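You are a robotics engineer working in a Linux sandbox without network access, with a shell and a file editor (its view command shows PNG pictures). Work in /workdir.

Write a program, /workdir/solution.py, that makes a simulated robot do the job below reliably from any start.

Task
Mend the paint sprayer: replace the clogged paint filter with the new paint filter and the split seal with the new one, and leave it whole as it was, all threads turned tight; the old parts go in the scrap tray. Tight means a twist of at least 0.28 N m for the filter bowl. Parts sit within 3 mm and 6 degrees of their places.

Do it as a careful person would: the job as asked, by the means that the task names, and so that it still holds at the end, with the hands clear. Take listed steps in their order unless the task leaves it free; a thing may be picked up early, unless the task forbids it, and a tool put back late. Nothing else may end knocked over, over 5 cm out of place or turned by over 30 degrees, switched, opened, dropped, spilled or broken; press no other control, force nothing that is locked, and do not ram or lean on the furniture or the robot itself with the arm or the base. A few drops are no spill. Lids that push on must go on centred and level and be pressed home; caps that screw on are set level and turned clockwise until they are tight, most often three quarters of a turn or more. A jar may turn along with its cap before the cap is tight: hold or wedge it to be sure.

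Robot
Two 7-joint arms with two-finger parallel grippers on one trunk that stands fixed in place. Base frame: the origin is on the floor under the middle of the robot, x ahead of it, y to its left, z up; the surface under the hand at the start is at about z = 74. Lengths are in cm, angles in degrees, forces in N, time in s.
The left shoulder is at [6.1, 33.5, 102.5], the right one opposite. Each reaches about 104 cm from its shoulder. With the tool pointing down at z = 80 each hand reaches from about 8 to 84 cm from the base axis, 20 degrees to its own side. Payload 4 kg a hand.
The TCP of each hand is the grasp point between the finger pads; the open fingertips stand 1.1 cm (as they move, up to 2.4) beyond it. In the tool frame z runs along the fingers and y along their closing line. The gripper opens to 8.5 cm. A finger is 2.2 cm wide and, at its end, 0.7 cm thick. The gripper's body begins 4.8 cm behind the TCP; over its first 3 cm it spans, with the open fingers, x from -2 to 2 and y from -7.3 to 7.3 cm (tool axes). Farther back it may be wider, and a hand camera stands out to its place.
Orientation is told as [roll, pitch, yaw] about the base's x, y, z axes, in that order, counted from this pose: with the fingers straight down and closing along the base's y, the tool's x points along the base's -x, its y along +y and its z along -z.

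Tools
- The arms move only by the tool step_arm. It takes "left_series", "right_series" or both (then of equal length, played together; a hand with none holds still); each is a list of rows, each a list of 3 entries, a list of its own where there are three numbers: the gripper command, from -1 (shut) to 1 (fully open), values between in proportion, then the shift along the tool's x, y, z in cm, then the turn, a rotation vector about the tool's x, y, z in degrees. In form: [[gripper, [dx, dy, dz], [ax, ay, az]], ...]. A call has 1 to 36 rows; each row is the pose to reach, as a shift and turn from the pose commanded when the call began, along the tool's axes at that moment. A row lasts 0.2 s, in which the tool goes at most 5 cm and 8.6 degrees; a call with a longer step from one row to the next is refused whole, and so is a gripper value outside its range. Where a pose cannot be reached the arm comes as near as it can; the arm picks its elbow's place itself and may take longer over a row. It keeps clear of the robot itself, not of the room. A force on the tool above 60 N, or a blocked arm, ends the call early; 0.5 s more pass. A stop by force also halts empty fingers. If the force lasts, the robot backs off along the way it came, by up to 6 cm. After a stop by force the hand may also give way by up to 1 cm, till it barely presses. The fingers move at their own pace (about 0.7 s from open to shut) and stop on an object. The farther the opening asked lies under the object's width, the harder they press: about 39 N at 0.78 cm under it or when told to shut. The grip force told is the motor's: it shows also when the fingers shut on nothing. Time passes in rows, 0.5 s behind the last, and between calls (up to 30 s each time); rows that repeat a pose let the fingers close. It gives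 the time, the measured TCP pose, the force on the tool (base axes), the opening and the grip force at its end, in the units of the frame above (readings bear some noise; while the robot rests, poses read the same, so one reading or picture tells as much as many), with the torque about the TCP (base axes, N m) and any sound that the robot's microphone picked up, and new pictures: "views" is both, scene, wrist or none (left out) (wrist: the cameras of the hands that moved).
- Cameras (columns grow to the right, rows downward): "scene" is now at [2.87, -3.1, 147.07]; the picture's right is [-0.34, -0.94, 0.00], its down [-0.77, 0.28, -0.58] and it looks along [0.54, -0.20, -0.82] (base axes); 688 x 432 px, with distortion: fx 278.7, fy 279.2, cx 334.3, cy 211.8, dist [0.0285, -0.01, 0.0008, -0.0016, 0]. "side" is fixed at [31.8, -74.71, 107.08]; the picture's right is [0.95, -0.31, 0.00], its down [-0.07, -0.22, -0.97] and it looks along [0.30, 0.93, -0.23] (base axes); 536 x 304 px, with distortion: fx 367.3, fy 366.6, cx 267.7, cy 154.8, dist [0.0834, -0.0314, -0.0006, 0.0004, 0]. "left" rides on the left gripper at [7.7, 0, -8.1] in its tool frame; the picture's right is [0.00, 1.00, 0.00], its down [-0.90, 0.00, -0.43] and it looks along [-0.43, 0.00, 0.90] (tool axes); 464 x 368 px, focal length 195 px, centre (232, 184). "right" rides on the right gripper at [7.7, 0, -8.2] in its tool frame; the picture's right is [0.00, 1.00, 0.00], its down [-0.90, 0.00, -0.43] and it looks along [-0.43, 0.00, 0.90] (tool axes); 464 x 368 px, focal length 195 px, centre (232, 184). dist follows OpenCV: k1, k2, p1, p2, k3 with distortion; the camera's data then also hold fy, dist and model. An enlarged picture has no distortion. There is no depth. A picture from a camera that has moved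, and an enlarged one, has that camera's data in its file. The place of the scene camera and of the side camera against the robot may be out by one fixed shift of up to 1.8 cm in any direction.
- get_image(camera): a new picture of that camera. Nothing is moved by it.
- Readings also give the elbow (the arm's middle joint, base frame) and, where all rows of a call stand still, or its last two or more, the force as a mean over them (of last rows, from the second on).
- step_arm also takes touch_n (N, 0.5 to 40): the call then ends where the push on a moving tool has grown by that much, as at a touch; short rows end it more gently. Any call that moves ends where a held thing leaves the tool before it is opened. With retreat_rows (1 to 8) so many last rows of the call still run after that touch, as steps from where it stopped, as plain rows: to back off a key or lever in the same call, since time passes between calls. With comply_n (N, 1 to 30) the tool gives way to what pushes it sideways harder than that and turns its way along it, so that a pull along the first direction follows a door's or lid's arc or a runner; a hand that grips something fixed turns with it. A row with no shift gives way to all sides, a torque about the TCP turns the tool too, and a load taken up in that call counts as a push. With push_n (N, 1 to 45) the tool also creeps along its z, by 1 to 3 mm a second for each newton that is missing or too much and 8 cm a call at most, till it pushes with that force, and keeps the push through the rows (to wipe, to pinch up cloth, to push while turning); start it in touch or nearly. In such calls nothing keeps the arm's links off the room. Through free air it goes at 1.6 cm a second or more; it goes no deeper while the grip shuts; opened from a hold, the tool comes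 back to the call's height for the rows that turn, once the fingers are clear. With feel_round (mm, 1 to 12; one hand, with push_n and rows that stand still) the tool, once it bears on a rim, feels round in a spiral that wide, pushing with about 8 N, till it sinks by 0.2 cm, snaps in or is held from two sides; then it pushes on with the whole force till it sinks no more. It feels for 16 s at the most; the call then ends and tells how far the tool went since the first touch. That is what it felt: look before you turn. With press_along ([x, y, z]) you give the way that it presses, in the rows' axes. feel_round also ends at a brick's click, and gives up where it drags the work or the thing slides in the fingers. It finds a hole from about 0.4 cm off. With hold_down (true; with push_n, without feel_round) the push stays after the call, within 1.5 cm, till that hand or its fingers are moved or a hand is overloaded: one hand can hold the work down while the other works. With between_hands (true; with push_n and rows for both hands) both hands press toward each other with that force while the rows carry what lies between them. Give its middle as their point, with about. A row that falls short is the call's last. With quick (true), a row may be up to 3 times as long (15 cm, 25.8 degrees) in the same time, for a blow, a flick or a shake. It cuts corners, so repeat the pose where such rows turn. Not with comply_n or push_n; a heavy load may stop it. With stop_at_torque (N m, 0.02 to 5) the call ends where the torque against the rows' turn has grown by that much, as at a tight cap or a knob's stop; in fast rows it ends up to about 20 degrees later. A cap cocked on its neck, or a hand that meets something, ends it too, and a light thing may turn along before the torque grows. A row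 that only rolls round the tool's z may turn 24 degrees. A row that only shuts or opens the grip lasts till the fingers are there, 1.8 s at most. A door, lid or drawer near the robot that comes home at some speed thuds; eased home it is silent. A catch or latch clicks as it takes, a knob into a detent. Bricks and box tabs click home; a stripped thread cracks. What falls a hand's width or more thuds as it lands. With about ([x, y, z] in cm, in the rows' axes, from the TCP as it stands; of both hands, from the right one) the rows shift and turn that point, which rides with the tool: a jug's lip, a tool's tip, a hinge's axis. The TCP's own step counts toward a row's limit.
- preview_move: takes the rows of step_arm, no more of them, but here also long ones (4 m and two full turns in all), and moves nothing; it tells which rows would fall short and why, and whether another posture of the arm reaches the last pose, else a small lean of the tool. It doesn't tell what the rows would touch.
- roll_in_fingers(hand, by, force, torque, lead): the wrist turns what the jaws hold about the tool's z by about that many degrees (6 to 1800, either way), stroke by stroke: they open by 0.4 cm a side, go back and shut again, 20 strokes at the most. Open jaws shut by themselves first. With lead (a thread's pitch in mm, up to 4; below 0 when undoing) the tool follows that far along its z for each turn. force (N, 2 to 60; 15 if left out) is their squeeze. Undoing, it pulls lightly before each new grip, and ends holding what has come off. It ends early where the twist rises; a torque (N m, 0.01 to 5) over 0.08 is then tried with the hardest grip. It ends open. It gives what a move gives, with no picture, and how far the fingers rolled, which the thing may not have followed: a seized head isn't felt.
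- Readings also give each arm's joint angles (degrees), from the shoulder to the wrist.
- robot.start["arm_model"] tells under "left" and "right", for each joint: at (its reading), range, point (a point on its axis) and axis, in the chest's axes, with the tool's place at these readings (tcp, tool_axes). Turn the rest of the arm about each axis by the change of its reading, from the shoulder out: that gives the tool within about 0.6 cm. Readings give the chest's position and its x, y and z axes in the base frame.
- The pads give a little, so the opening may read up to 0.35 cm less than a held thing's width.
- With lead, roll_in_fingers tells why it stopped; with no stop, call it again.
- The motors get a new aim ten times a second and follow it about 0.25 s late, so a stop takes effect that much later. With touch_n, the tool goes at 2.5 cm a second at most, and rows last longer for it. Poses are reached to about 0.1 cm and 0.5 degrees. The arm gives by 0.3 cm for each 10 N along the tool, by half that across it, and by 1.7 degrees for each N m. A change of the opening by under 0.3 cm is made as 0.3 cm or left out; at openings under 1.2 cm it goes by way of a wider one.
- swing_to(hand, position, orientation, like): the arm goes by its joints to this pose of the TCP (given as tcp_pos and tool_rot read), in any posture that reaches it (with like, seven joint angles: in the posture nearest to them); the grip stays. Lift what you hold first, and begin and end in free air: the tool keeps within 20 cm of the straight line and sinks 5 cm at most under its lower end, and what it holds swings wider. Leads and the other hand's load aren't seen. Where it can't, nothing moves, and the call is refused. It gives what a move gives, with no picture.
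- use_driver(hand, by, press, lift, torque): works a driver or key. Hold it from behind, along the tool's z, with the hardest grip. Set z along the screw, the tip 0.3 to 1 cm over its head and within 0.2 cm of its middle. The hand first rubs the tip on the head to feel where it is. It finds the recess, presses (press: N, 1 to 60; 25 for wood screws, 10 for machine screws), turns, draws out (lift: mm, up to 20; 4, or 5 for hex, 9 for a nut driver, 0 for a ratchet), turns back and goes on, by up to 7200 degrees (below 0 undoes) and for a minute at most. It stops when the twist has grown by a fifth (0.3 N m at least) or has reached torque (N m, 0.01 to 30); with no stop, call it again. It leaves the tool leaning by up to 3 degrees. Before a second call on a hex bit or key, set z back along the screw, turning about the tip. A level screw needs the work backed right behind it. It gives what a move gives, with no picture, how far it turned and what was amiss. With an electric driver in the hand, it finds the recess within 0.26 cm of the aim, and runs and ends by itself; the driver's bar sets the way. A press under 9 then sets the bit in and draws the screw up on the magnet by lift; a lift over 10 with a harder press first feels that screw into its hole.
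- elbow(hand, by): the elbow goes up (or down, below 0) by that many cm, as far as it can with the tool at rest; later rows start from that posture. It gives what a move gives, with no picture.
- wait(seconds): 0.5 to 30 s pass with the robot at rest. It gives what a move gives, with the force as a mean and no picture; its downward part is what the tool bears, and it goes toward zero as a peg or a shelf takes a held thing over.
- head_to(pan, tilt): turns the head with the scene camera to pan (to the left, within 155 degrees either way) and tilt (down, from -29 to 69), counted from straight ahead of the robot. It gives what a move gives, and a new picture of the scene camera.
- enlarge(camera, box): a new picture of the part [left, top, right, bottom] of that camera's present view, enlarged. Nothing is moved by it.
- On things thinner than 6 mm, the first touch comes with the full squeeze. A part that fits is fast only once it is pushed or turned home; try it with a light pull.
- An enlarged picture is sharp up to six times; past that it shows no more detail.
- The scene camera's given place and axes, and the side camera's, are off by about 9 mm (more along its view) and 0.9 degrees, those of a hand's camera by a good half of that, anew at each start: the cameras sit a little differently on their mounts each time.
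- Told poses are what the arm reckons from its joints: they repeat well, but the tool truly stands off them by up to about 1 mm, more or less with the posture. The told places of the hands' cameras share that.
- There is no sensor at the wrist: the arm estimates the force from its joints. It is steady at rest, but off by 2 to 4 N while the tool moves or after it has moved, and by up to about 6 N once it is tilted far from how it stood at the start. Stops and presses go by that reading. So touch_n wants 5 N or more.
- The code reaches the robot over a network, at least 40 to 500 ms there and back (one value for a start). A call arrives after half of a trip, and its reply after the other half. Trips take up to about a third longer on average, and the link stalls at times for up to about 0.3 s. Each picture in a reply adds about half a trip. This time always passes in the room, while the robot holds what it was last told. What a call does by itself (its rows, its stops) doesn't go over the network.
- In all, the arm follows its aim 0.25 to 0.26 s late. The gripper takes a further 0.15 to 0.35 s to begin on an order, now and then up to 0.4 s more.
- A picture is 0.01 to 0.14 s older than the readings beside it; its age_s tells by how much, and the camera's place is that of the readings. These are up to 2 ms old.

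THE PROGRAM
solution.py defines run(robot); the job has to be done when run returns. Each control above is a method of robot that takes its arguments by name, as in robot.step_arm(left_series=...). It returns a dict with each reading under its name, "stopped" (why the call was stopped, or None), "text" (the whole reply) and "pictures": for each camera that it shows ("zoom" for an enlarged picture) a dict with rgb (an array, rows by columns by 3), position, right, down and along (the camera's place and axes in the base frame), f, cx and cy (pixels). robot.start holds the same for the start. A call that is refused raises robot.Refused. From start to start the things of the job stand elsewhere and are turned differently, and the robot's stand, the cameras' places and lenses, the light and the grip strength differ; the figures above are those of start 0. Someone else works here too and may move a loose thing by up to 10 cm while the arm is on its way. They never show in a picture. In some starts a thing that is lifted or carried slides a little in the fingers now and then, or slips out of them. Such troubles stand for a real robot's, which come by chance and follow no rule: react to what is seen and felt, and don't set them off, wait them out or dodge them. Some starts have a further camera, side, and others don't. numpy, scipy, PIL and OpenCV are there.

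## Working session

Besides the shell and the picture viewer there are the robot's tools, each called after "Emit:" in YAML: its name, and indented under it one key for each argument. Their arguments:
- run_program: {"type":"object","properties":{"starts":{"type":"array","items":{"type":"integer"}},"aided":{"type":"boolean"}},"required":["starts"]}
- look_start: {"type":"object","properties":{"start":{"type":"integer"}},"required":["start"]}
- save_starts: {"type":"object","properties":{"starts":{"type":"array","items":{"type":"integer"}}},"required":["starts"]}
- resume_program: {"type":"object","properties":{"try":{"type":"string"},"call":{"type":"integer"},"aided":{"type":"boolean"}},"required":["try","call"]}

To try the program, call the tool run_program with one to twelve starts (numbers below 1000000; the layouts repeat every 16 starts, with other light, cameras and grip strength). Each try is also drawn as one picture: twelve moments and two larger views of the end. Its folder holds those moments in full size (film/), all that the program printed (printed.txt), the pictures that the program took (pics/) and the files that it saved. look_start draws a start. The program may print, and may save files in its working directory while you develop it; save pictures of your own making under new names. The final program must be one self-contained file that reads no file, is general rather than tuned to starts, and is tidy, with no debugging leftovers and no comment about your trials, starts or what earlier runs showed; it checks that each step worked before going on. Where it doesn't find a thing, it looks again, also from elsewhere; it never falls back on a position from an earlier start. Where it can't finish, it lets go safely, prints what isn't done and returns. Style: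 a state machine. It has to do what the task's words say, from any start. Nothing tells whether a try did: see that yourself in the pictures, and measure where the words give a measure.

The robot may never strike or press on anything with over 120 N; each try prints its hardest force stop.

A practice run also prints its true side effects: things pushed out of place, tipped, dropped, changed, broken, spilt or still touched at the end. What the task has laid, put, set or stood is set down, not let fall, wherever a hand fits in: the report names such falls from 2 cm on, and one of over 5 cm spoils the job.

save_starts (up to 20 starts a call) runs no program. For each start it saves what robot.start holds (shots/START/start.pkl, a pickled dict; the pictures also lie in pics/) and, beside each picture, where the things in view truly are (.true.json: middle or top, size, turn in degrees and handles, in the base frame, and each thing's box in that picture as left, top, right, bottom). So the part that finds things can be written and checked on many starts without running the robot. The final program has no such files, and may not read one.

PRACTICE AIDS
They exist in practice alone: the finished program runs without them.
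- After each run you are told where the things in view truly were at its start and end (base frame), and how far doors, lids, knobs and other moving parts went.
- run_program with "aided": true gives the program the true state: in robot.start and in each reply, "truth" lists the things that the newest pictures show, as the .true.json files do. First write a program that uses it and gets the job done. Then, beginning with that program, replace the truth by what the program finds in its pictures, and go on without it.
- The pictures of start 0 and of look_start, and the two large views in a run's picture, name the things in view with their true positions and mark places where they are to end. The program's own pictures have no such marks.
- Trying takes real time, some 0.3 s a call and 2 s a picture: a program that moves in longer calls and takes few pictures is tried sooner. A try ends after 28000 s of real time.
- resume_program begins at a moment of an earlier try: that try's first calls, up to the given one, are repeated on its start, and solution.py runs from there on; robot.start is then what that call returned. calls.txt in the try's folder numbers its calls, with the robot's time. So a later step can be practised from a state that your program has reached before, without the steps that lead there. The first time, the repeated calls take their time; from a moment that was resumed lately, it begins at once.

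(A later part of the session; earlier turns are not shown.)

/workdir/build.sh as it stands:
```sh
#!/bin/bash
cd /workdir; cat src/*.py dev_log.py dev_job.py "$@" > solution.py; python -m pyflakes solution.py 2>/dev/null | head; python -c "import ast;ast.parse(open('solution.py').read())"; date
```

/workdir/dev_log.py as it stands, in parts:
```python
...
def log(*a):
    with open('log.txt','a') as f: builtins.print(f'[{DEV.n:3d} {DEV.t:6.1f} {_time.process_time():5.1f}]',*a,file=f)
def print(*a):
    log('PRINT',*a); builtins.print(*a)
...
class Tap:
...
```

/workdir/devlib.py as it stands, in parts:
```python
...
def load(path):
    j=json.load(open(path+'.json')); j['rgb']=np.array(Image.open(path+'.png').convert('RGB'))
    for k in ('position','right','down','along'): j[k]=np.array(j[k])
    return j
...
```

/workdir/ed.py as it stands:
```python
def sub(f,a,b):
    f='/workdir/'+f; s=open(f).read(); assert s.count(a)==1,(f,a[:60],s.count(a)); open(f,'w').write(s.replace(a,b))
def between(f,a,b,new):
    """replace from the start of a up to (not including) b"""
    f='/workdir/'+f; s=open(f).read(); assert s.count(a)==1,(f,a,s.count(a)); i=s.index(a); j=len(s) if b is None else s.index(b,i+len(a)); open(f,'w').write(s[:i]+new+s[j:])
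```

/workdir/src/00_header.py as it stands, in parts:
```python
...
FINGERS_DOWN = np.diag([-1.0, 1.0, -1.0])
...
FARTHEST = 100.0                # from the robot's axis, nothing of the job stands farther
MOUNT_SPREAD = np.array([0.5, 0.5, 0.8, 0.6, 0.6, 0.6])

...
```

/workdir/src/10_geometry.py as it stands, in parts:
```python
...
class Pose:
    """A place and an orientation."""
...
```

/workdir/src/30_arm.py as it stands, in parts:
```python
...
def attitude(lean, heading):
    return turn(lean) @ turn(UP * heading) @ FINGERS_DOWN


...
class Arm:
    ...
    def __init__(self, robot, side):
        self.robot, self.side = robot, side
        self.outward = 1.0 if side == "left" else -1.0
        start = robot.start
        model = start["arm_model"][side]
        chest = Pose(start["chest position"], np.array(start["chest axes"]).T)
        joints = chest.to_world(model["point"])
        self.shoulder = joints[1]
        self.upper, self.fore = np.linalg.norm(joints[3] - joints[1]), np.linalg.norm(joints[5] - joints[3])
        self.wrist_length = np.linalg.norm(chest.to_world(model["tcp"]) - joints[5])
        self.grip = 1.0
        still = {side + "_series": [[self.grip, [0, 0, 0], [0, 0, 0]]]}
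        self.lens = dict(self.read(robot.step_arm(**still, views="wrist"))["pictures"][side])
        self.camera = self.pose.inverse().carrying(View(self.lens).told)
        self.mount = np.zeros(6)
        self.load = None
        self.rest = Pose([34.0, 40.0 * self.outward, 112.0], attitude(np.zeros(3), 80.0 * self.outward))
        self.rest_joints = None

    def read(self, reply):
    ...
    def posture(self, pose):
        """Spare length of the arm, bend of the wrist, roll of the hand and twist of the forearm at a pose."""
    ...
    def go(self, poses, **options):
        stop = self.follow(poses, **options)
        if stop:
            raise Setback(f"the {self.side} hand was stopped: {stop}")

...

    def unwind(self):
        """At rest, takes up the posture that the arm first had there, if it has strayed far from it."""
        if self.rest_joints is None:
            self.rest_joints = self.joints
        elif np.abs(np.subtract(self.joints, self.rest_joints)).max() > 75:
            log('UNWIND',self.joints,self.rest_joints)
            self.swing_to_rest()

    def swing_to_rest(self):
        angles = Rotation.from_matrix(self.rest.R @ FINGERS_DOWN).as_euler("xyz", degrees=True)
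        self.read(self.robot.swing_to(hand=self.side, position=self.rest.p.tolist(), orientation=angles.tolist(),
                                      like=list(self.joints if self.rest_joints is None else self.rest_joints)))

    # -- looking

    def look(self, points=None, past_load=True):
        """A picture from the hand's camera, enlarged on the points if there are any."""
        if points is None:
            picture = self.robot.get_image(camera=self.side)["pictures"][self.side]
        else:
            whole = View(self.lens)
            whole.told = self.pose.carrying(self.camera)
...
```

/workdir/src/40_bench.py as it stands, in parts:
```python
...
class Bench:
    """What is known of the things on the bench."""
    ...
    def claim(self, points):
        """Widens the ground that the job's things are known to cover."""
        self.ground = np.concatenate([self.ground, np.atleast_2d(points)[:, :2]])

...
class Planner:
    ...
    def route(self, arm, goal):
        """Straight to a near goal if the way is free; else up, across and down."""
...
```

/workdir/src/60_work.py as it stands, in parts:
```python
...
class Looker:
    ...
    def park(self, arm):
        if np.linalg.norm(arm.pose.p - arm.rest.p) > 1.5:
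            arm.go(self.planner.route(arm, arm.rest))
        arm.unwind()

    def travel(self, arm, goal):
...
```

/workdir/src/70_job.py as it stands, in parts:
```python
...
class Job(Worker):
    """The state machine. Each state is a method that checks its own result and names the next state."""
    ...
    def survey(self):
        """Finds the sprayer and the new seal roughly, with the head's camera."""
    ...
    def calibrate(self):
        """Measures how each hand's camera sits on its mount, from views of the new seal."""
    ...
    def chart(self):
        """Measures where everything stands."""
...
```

View /workdir/runs/031_start141/film.png

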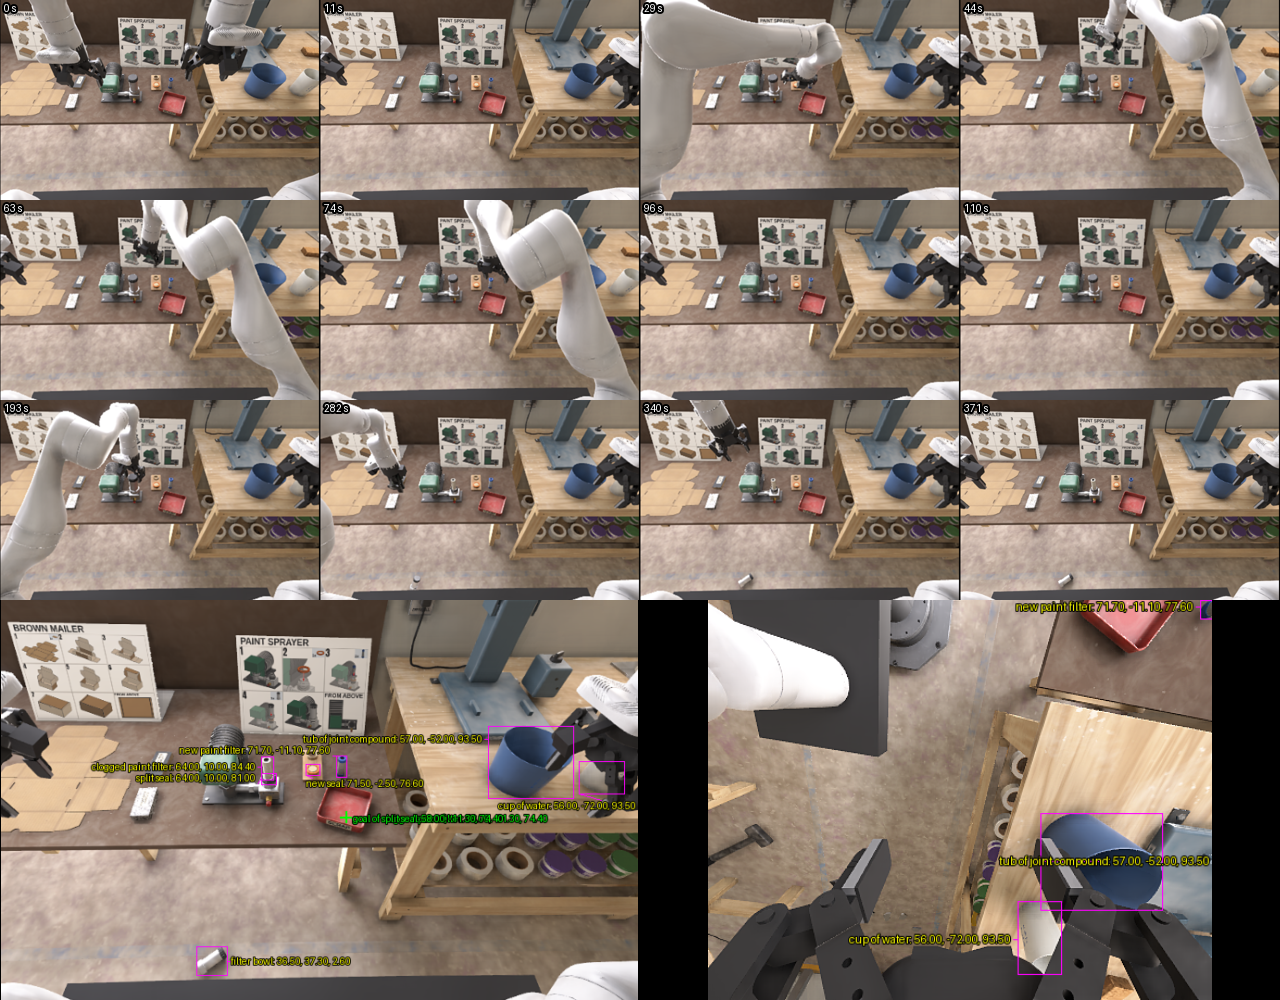

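```bash
cd /workdir && python - <<'E'
import pickle, numpy as np, glob
np.set_printoptions(precision=2,suppress=True,linewidth=170)
s=pickle.load(open('shots/7/start.pkl','rb'))
print(s['arm_model']['left']); print(s['arm_model']['right']['range'])
for d in sorted(glob.glob('shots/*'),key=lambda d:int(d.split('/')[1]))[:24]:
    s=pickle.load(open(d+'/start.pkl','rb'))
    print(d,s['left_tcp_pos'],s['left_joint angles'],s['right_tcp_pos'],s['right_joint angles'],s['head pan, tilt'])
E
ls shots/7/pics; grep -h "left the tool" runs/*/log.txt -l; grep -h -B6 -A3 "left the tool" runs/023_start111/log.txt | cut -c1-250
```

```text
{'at': [16.44, 11.11, 31.59, 83.29, -5.8, 87.21, -165.01], 'range': [[-175.0, 175.0], [-126.0, 126.0], [-175.0, 175.0], [2.0, 145.0], [-175.0, 175.0], [-117.0, 117.0], [-175.0, 175.0]], 'point': [[6.0, 33.0, -12.84], [6.15, 33.52, 0.0], [10.22, 32.98, 20.64], [14.27, 31.22, 41.22], [34.54, 35.98, 40.15], [44.77, 38.69, 39.64], [44.78, 38.68, 22.89]], 'axis': [[0.0, 0.0, -1.0], [0.2829, 0.9591, 0.0], [0.1848, -0.0545, 0.9813], [-0.252, 0.9625, 0.1009], [0.965, 0.2577, -0.0483], [-0.258, 0.9661, 0.0], [0.0002, 0.0001, -1.0]], 'slides': [False, False, False, False, False, False, False], 'tcp': [44.78, 38.68, 8.69], 'tool_axes': [[-1.0, 0.0006, -0.0002], [0.0006, 1.0, 0.0001], [0.0002, 0.0001, -1.0]]}
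[[-175.0, 175.0], [-126.0, 126.0], [-175.0, 175.0], [2.0, 145.0], [-175.0, 175.0], [-117.0, 117.0], [-175.0, 175.0]]
shots/0 [42.93, 16.36, 114.73] [8.0, 14.0, -22.2, 72.9, 5.2, 94.2, 150.9] [40.58, -21.63, 115.57] [-21.8, 11.5, -50.5, 77.8, 8.9, 94.7, 152.4] [-20.1, 54.7]
shots/1 [40.82, 21.08, 109.45] [-7.3, 9.6, -31.2, 88.5, 5.0, 83.3, 155.9] [42.59, -17.34, 112.43] [-3.8, 14.5, -36.2, 78.3, 8.5, 89.9, 148.4] [-4.1, 53.2]
shots/2 [41.5, 19.68, 110.48] [0.8, 10.5, -24.1, 85.0, 4.2, 85.5, 155.2] [36.34, -9.78, 117.14] [36.3, 9.7, -1.2, 72.8, 0.2, 97.6, 142.6] [6.2, 47.7]
shots/3 [43.76, 14.1, 112.9] [6.0, 17.2, -29.6, 73.1, 8.4, 91.8, 145.8] [40.9, -21.01, 110.44] [-31.9, 18.6, -69.6, 85.9, 17.4, 87.6, 142.5] [-14.1, 56.7]
shots/4 [35.79, 11.62, 116.73] [33.5, 7.4, -2.4, 76.2, 0.3, 96.3, 144.2] [40.44, -21.9, 110.64] [-36.5, 18.8, -74.0, 86.9, 18.0, 87.8, 142.6] [-0.7, 51.9]
shots/5 [43.84, 14.04, 109.88] [6.4, 17.3, -28.3, 78.4, 8.1, 86.2, 145.9] [39.68, -23.26, 113.4] [-42.9, 21.1, -84.5, 83.6, 21.1, 93.9, 140.4] [-11.8, 54.2]
shots/6 [33.77, 16.52, 118.23] [34.1, 1.5, 3.8, 80.0, -0.1, 98.5, 149.8] [42.03, -18.57, 110.82] [-14.4, 15.5, -48.3, 82.4, 11.4, 87.3, 146.6] [-12.7, 53.1]
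shots/7 [44.81, 38.65, 111.16] [16.4, 11.1, 31.6, 83.3, -5.8, 87.2, -165.0] [37.6, -0.17, 108.06] [46.0, 19.9, 0.1, 75.6, 0.0, 84.5, 134.1] [29.8, 54.9]
shots/8 [44.04, 13.36, 112.32] [6.4, 18.3, -30.8, 73.0, 9.4, 91.2, 144.5] [41.09, -20.69, 115.66] [-20.8, 13.3, -52.7, 76.3, 10.6, 95.3, 149.8] [-1.2, 51.2]
shots/9 [36.24, 10.01, 118.4] [28.3, 10.1, -11.3, 70.2, 2.0, 99.9, 140.8] [42.18, -18.29, 111.77] [-14.7, 16.0, -50.0, 80.4, 12.2, 89.1, 145.6] [3.4, 54.3]
shots/10 [43.74, 14.21, 113.78] [0.8, 18.5, -38.2, 71.4, 11.4, 93.8, 143.3] [40.83, -21.15, 111.81] [-31.9, 17.8, -69.1, 83.8, 16.5, 89.7, 143.7] [-6.0, 51.1]
shots/11 [39.06, 24.27, 115.03] [-0.9, 4.4, -17.0, 83.0, 1.3, 92.7, 164.0] [44.76, -10.52, 107.9] [11.9, 21.1, -27.3, 76.8, 9.5, 84.4, 141.4] [-3.4, 52.5]
shots/12 [43.79, 14.09, 111.6] [-0.3, 18.8, -39.3, 75.2, 11.8, 90.0, 142.5] [41.09, -20.72, 111.98] [-30.3, 18.2, -68.6, 82.9, 17.0, 90.2, 142.7] [-10.9, 52.5]
shots/13 [34.28, 15.52, 117.95] [30.2, 2.9, -1.4, 79.1, 0.1, 98.0, 148.5] [35.07, -13.59, 117.74] [32.3, 5.2, -1.4, 76.8, 0.1, 97.9, 146.3] [2.2, 49.8]
shots/14 [44.1, 12.79, 113.02] [8.9, 18.4, -28.2, 71.1, 8.5, 92.6, 144.6] [41.49, -19.95, 114.84] [-15.5, 13.2, -46.9, 77.0, 9.7, 93.9, 150.0] [1.0, 51.6]
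shots/15 [43.64, 14.49, 109.07] [4.5, 17.2, -30.1, 80.3, 8.5, 84.9, 145.9] [34.33, -15.4, 117.29] [31.2, 3.0, -0.5, 80.2, 0.0, 96.9, 148.3] [-3.1, 50.8]
shots/16 [43.9, 13.4, 108.88] [1.1, 19.6, -37.9, 79.1, 11.9, 85.3, 141.7] [43.14, -15.83, 114.76] [0.8, 16.0, -33.9, 71.9, 8.7, 94.7, 147.0] [-10.9, 53.9]
shots/20 [43.94, 13.6, 112.8] [5.0, 18.3, -32.5, 72.4, 9.7, 92.1, 144.1] [42.99, -16.24, 110.87] [-3.5, 16.3, -38.2, 79.4, 9.9, 87.7, 145.9] [-6.5, 51.6]
shots/23 [38.5, 38.36, 117.34] [-0.1, 1.9, 10.0, 81.2, -0.3, 96.7, -169.9] [37.59, -0.16, 109.16] [46.2, 19.7, 0.4, 73.8, -0.2, 86.4, 134.1] [8.3, 52.0]
shots/24 [35.6, 12.21, 117.24] [27.4, 7.1, -8.8, 75.8, 1.1, 97.2, 143.9] [43.21, -15.75, 113.11] [-1.4, 16.5, -37.1, 74.8, 9.9, 91.8, 145.8] [9.9, 56.0]
shots/36 [41.59, 19.58, 112.8] [-10.0, 12.2, -38.9, 80.6, 7.6, 89.9, 151.7] [43.15, -15.83, 111.21] [0.4, 15.9, -33.7, 78.5, 8.9, 88.1, 146.8] [-5.3, 52.2]
shots/1004 [44.6, 11.25, 109.51] [14.3, 19.5, -22.3, 75.2, 7.3, 86.7, 144.2] [42.47, -17.61, 107.74] [-7.7, 15.6, -40.4, 86.4, 10.1, 81.6, 146.9] [-13.1, 53.3]
shots/2000 [35.71, 11.84, 117.41] [34.7, 7.2, -0.6, 75.2, 0.1, 97.6, 144.7] [39.67, -23.23, 116.98] [-30.2, 10.6, -57.4, 77.0, 8.9, 97.0, 154.4] [-12.6, 52.3]
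shots/2001 [40.51, 21.85, 114.19] [-37.6, 23.3, -83.9, 80.4, 23.2, 96.2, 136.9] [34.71, -14.52, 117.85] [32.6, 4.1, 0.0, 77.9, 0.0, 98.0, 147.4] [-4.6, 53.3]
000_left.json
000_left.png
000_left.true.json
000_right.json
000_right.png
000_right.true.json
000_scene.json
000_scene.png
000_scene.true.json
000_side.json
000_side.png
000_side.true.json
runs/023_start103/log.txt
runs/023_start110/log.txt
runs/023_start111/log.txt
runs/031_start141/log.txt
[ 65  248.3   7.1] sight bowl [-0.23  0.04  5.1 ] [-0. -0. -1.] 0.810126582278481 None
[ 67  256.6   7.3] HOVER bowl [48.17 23.3  79.4 ] [0. 0. 1.] lean [ 0. -0.] hd 90 posture [28.4 44.1 62.9] risk 0.4 open 4.88
[ 73  266.5   7.3] LOWER gap 0.05 F [ 0.   0.7 -2.3] open 4.88
[ 75  269.9   7.3] STATE scrap_filter
[ 75  269.9   7.9] GRIP old filter left slant 45 at [58.96  6.37 88.18] lean [-45.   0.] hd 90 posture [ 20.   51.1 115.2] risk 0.0 part [58.96  4.89 84.4 ] truth ([59.0, 5.0, 84.4], 0)
[ 78  274.9   7.9] old filter [58.9   5.07 88.  ] 0.7982911994433948
[ 88  291.3   8.1] step_arm {'views': 'none'} -> ['heard: thud', 'stopped in row 16 (left hand): the held thing left the tool; the commanded pose is now the measured one']
[ 88  291.3   8.1] PRINT scrap_filter: the left hand was stopped: stopped in row 16 (left hand): the held thing left the tool; the commanded pose is now the measured one
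```

View /workdir/runs/030_start135/film.png

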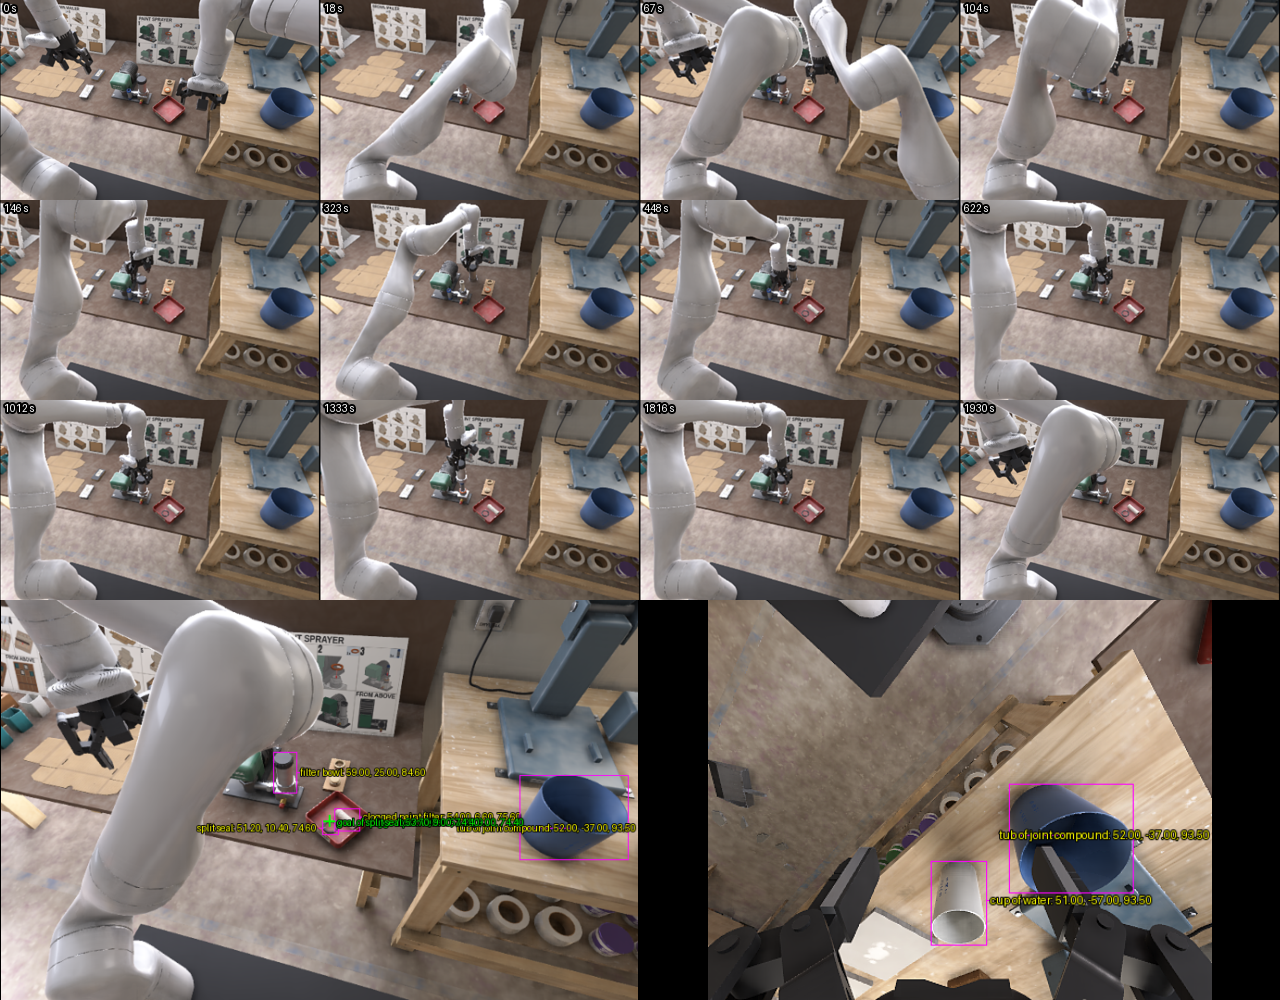

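```bash
cd /workdir && python - <<'E'
from ed import *
sub('src/30_arm.py',"""        self.rest = Pose([34.0, 40.0 * self.outward, 112.0], attitude(np.zeros(3), 80.0 * self.outward))
        self.rest_joints = None
""","""        self.rest = Pose(REST_PLACE * [1, self.outward, 1], attitude(np.zeros(3), REST_HEADING * self.outward))
""")
between('src/30_arm.py',"    def unwind(self):","    # -- looking",'''    def unwind(self):
        """At rest, brings the joints back to their usual posture."""
        before=self.joints
        self.read(self.robot.elbow(hand=self.side, by=10))
        log('PARK',self.side,before,self.joints)
        if np.abs(np.subtract(self.joints, REST_JOINTS)).max() > 80:
            log('UNWIND')
            self.swing_to_rest()

    def swing_to_rest(self):
        angles = Rotation.from_matrix(self.rest.R @ FINGERS_DOWN).as_euler("xyz", degrees=True)
        self.read(self.robot.swing_to(hand=self.side, position=self.rest.p.tolist(), orientation=angles.tolist(),
                                      like=REST_JOINTS))

''')
sub('src/00_header.py',"MOUNT_SPREAD =","""REST_PLACE, REST_HEADING = np.array([43.0, 46.0, 111.0]), 85.0       # of the left hand; the right one mirrors it
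REST_JOINTS = [-19.0, 10.0, 0.0, 83.0, 0.0, 87.0, 114.0]
MOUNT_SPREAD =""")
sub('src/60_work.py',"""            arm.go(self.planner.route(arm, arm.rest))
        arm.unwind()
""","""            arm.go(self.planner.route(arm, arm.rest))
            arm.unwind()
""")
E
cat > /tmp/x.py <<'E'
def run(robot):
    try:
        job=Job(Tap(robot))
        for k in range(2):
            job.survey(); job.calibrate(); job.chart()
            for a in job.arms: job.park(a)
            job.bench=job.planner.bench=Bench(); job.bench.claim([a.pose.p for a in job.arms])
    except Exception: log(traceback.format_exc()); raise
E
./build.sh /tmp/x.py
```

```text
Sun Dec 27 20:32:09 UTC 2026
```

Emit:
run_program:
  starts: [147,139,6,23,13,2001]
  aided: true

```text
start 147: the program ran to its end; ended at 195 s after 108 calls; force stops 0; side effects: none; picture: runs/032_start147/film.png
truly, at the start (base frame, cm): new seal middle [66.5, -12.5, 76.6], turned 180.0 degrees; new paint filter middle [75.6, -0.6, 77.6], turned 28.0 degrees; filter bowl middle [59.0, 0.0, 84.6], turned -90.0 degrees; scrap tray top [61.3, -25.3, 74.4], turned -122.0 degrees
truly, at the end (base frame, cm): new seal middle [66.5, -12.5, 76.6], turned 180.0 degrees; new paint filter middle [75.6, -0.6, 77.6], turned 28.0 degrees; filter bowl middle [59.0, 0.0, 84.6], turned -90.0 degrees; scrap tray top [61.3, -25.3, 74.4], turned -122.0 degrees; tub of joint compound middle [52.0, -62.0, 93.5], turned -76.0 degrees; brown mailer right front ear middle [49.8, 52.7, 74.1], turned to -0.0 degrees (shut 90.0, open 0.0); countertop sample middle [55.0, 34.5, 74.9], turned 3.0 degrees; brown mailer right inner wall middle [59.0, 44.8, 74.1], turned to 0.0 degrees (shut 90.0, open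 0.0); brown mailer right wall top middle [59.0, 48.3, 74.1], turned to 0.0 degrees (shut 90.0, open 0.0); brown mailer right outer wall middle [59.0, 51.9, 74.1], turned to 0.0 degrees (shut 90.0, open 0.0); cup of water middle [51.0, -82.0, 93.5], turned -86.0 degrees; brown mailer front wall middle [49.7, 65.0, 74.1], turned to 0.0 degrees (shut 90.0, open 0.0); compound mixer paddle middle [75.7, -67.0, 126.9], turned to -0.0 degrees (shut 0.0, open 360.0); brown mailer middle [59.0, 65.0, 74.1], turned -90.0 degrees
truly, parts that move: compound mixer paddle turns from 0 (shut) to 360 (open) degrees: -0 at the start, -0 to -0 on the way, -0 at the end; brown mailer right front ear turns from 90 (shut) to 0 (open) degrees: -0 at the start, -0 to -0 on the way, -0 at the end; brown mailer right inner wall turns from 90 (shut) to 0 (open) degrees: 0 at the start, 0 to 0 on the way, 0 at the end; brown mailer right wall top turns from 90 (shut) to 0 (open) degrees: 0 at the start, 0 to 0 on the way, 0 at the end; brown mailer right outer wall turns from 90 (shut) to 0 (open) degrees: 0 at the start, 0 to 0 on the way, 0 at the end; brown mailer front wall turns from 90 (shut) to 0 (open) degrees: 0 at the start, 0 to 0 on the way, 0 at the end; brown mailer right back ear turns from 90 (shut) to 0 (open) degrees: 0 at the start, 0 to 0 on the way, 0 at the end

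start 139: the program ran to its end; ended at 180 s after 101 calls; force stops 0; side effects: none; picture: runs/032_start139/film.png
truly, at the start (base frame, cm): new seal middle [66.5, -2.5, 76.6], turned 180.0 degrees; new paint filter middle [70.9, 2.5, 77.6], turned -135.0 degrees; filter bowl middle [59.0, 10.0, 84.6], turned -90.0 degrees; scrap tray top [54.3, -2.3, 74.4], turned -112.0 degrees; scrap tray middle [54.3, -2.3, 75.5], turned -112.0 degrees; countertop sample middle [55.0, 44.5, 74.9], turned 3.0 degrees; door sample middle [70.0, 44.5, 74.9], turned -4.0 degrees
truly, at the end (base frame, cm): new seal middle [66.5, -2.5, 76.6], turned 180.0 degrees; new paint filter middle [70.9, 2.5, 77.6], turned -135.0 degrees; filter bowl middle [59.0, 10.0, 84.6], turned -90.0 degrees; scrap tray top [54.3, -2.3, 74.4], turned -112.0 degrees; tub of joint compound middle [52.0, -52.0, 93.5], turned -76.0 degrees; cup of water middle [51.0, -72.0, 93.5], turned -86.0 degrees; countertop sample middle [55.0, 44.5, 74.9], turned 3.0 degrees; brown mailer right front ear middle [49.8, 62.7, 74.1], turned to -0.0 degrees (shut 90.0, open 0.0); brown mailer right inner wall middle [59.0, 54.8, 74.1], turned to 0.0 degrees (shut 90.0, open 0.0); brown mailer right wall top middle [59.0, 58.3, 74.1], turned to 0.0 degrees (shut 90.0, open 0.0); brown mailer right outer wall middle [59.0, 61.9, 74.1], turned to 0.0 degrees (shut 90.0, open 0.0); door sample middle [70.0, 44.5, 74.9], turned -4.0 degrees
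truly, parts that move: brown mailer right front ear turns from 90 (shut) to 0 (open) degrees: -0 at the start, -0 to -0 on the way, -0 at the end; brown mailer right inner wall turns from 90 (shut) to 0 (open) degrees: 0 at the start, 0 to 0 on the way, 0 at the end; brown mailer right wall top turns from 90 (shut) to 0 (open) degrees: 0 at the start, 0 to 0 on the way, 0 at the end; brown mailer right outer wall turns from 90 (shut) to 0 (open) degrees: 0 at the start, 0 to 0 on the way, 0 at the end

start 6: the program ran to its end; ended at 168 s after 100 calls; force stops 0; side effects: none; picture: runs/032_start6/film.png
truly, at the start (base frame, cm): new seal middle [66.5, -7.5, 76.6], turned 180.0 degrees; new paint filter middle [80.3, -13.0, 77.6], turned -85.0 degrees; filter bowl middle [59.0, 5.0, 84.6], turned -90.0 degrees; scrap tray top [52.3, -10.0, 74.4], turned -84.0 degrees; scrap tray middle [52.3, -10.0, 75.5], turned -84.0 degrees; tub of joint compound middle [52.0, -57.0, 93.5], turned -76.0 degrees
truly, at the end (base frame, cm): new seal middle [66.5, -7.5, 76.6], turned 180.0 degrees; new paint filter middle [80.3, -13.0, 77.6], turned -85.0 degrees; filter bowl middle [59.0, 5.0, 84.6], turned -90.0 degrees; scrap tray top [52.3, -10.0, 74.4], turned -84.0 degrees; tub of joint compound middle [52.0, -57.0, 93.5], turned -76.0 degrees; cup of water middle [51.0, -77.0, 93.5], turned -86.0 degrees; countertop sample middle [55.0, 39.5, 74.9], turned 3.0 degrees; brown mailer right front ear middle [49.8, 57.7, 74.1], turned to -0.0 degrees (shut 90.0, open 0.0); brown mailer right inner wall middle [59.0, 49.8, 74.1], turned to 0.0 degrees (shut 90.0, open 0.0); brown mailer right wall top middle [59.0, 53.3, 74.1], turned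 to 0.0 degrees (shut 90.0, open 0.0); brown mailer right outer wall middle [59.0, 56.9, 74.1], turned to 0.0 degrees (shut 90.0, open 0.0); brown mailer front wall middle [49.7, 70.0, 74.1], turned to 0.0 degrees (shut 90.0, open 0.0)
truly, parts that move: brown mailer right front ear turns from 90 (shut) to 0 (open) degrees: -0 at the start, -0 to -0 on the way, -0 at the end; brown mailer right inner wall turns from 90 (shut) to 0 (open) degrees: 0 at the start, 0 to 0 on the way, 0 at the end; brown mailer right wall top turns from 90 (shut) to 0 (open) degrees: 0 at the start, 0 to 0 on the way, 0 at the end; brown mailer right outer wall turns from 90 (shut) to 0 (open) degrees: 0 at the start, 0 to 0 on the way, 0 at the end; brown mailer front wall turns from 90 (shut) to 0 (open) degrees: 0 at the start, 0 to 0 on the way, 0 at the end

start 23: the program ran to its end; ended at 176 s after 101 calls; force stops 0; side effects: none; picture: runs/032_start23/film.png
truly, at the start (base frame, cm): new seal middle [66.5, 12.5, 76.6], turned 180.0 degrees; new paint filter middle [56.6, 32.3, 78.4], turned -32.0 degrees; filter bowl middle [59.0, 25.0, 84.6], turned -90.0 degrees; scrap tray top [53.7, 9.0, 74.4], turned -122.0 degrees; scrap tray middle [53.7, 9.0, 75.5], turned -122.0 degrees; tub of joint compound middle [52.0, -37.0, 93.5], turned -76.0 degrees
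truly, at the end (base frame, cm): new seal middle [66.5, 12.5, 76.6], turned 180.0 degrees; new paint filter middle [56.6, 32.3, 78.4], turned -32.0 degrees; filter bowl middle [59.0, 25.0, 84.6], turned -90.0 degrees; scrap tray top [53.7, 9.0, 74.4], turned -122.0 degrees; tub of joint compound middle [52.0, -37.0, 93.5], turned -76.0 degrees; cup of water middle [51.0, -57.0, 93.5], turned -86.0 degrees; compound mixer paddle middle [75.7, -42.0, 126.9], turned to -0.0 degrees (shut 0.0, open 360.0); countertop sample middle [55.0, 59.5, 74.9], turned 3.0 degrees
truly, parts that move: compound mixer paddle turns from 0 (shut) to 360 (open) degrees: -0 at the start, -0 to -0 on the way, -0 at the end

start 13: the program ran to its end; ended at 197 s after 108 calls; force stops 0; side effects: none; picture: runs/032_start13/film.png
truly, at the start (base frame, cm): new seal middle [71.5, -2.5, 76.6], turned 180.0 degrees; new paint filter middle [71.7, -11.1, 77.6], turned 119.0 degrees; filter bowl middle [64.0, 10.0, 84.6], turned -90.0 degrees; scrap tray top [58.0, -11.3, 74.4], turned -110.0 degrees
truly, at the end (base frame, cm): new seal middle [71.5, -2.5, 76.6], turned 180.0 degrees; new paint filter middle [71.7, -11.1, 77.6], turned 119.0 degrees; filter bowl middle [64.0, 10.0, 84.6], turned -90.0 degrees; scrap tray top [58.0, -11.3, 74.4], turned -110.0 degrees; tub of joint compound middle [57.0, -52.0, 93.5], turned -76.0 degrees; cup of water middle [56.0, -72.0, 93.5], turned -86.0 degrees; countertop sample middle [60.0, 44.5, 74.9], turned 3.0 degrees; brown mailer right front ear middle [54.8, 62.7, 74.1], turned to -0.0 degrees (shut 90.0, open 0.0); compound mixer paddle middle [80.7, -57.0, 126.9], turned to -0.0 degrees (shut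 0.0, open 360.0); brown mailer right inner wall middle [64.0, 54.8, 74.1], turned to 0.0 degrees (shut 90.0, open 0.0); brown mailer right wall top middle [64.0, 58.3, 74.1], turned to 0.0 degrees (shut 90.0, open 0.0)
truly, parts that move: compound mixer paddle turns from 0 (shut) to 360 (open) degrees: -0 at the start, -0 to -0 on the way, -0 at the end; brown mailer right front ear turns from 90 (shut) to 0 (open) degrees: -0 at the start, -0 to -0 on the way, -0 at the end; brown mailer right inner wall turns from 90 (shut) to 0 (open) degrees: 0 at the start, 0 to 0 on the way, 0 at the end; brown mailer right wall top turns from 90 (shut) to 0 (open) degrees: 0 at the start, 0 to 0 on the way, 0 at the end

start 2001: the program ran to its end; ended at 170 s after 99 calls; force stops 0; side effects: none; picture: runs/032_start2001/film.png
truly, at the start (base frame, cm): new seal middle [66.5, -7.5, 76.6], turned 180.0 degrees; new paint filter middle [65.7, 1.5, 77.6], turned -12.0 degrees; filter bowl middle [59.0, 5.0, 84.6], turned -90.0 degrees; scrap tray top [51.6, -6.8, 74.4], turned -175.0 degrees
truly, at the end (base frame, cm): new seal middle [66.5, -7.5, 76.6], turned 180.0 degrees; new paint filter middle [65.7, 1.5, 77.6], turned -12.0 degrees; filter bowl middle [59.0, 5.0, 84.6], turned -90.0 degrees; scrap tray top [51.6, -6.8, 74.4], turned -175.0 degrees; tub of joint compound middle [52.0, -57.0, 93.5], turned -76.0 degrees; cup of water middle [51.0, -77.0, 93.5], turned -86.0 degrees; countertop sample middle [55.0, 39.5, 74.9], turned 3.0 degrees; brown mailer right front ear middle [49.8, 57.7, 74.1], turned to -0.0 degrees (shut 90.0, open 0.0); compound mixer paddle middle [75.7, -62.0, 126.9], turned to -0.0 degrees (shut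 0.0, open 360.0); brown mailer right inner wall middle [59.0, 49.8, 74.1], turned to 0.0 degrees (shut 90.0, open 0.0); brown mailer right wall top middle [59.0, 53.3, 74.1], turned to 0.0 degrees (shut 90.0, open 0.0); brown mailer right outer wall middle [59.0, 56.9, 74.1], turned to 0.0 degrees (shut 90.0, open 0.0); brown mailer front wall middle [49.7, 70.0, 74.1], turned to 0.0 degrees (shut 90.0, open 0.0)
truly, parts that move: compound mixer paddle turns from 0 (shut) to 360 (open) degrees: -0 at the start, -0 to -0 on the way, -0 at the end; brown mailer right front ear turns from 90 (shut) to 0 (open) degrees: -0 at the start, -0 to -0 on the way, -0 at the end; brown mailer right inner wall turns from 90 (shut) to 0 (open) degrees: 0 at the start, 0 to 0 on the way, 0 at the end; brown mailer right wall top turns from 90 (shut) to 0 (open) degrees: 0 at the start, 0 to 0 on the way, 0 at the end; brown mailer right outer wall turns from 90 (shut) to 0 (open) degrees: 0 at the start, 0 to 0 on the way, 0 at the end; brown mailer front wall turns from 90 (shut) to 0 (open) degrees: 0 at the start, 0 to 0 on the way, 0 at the end
```

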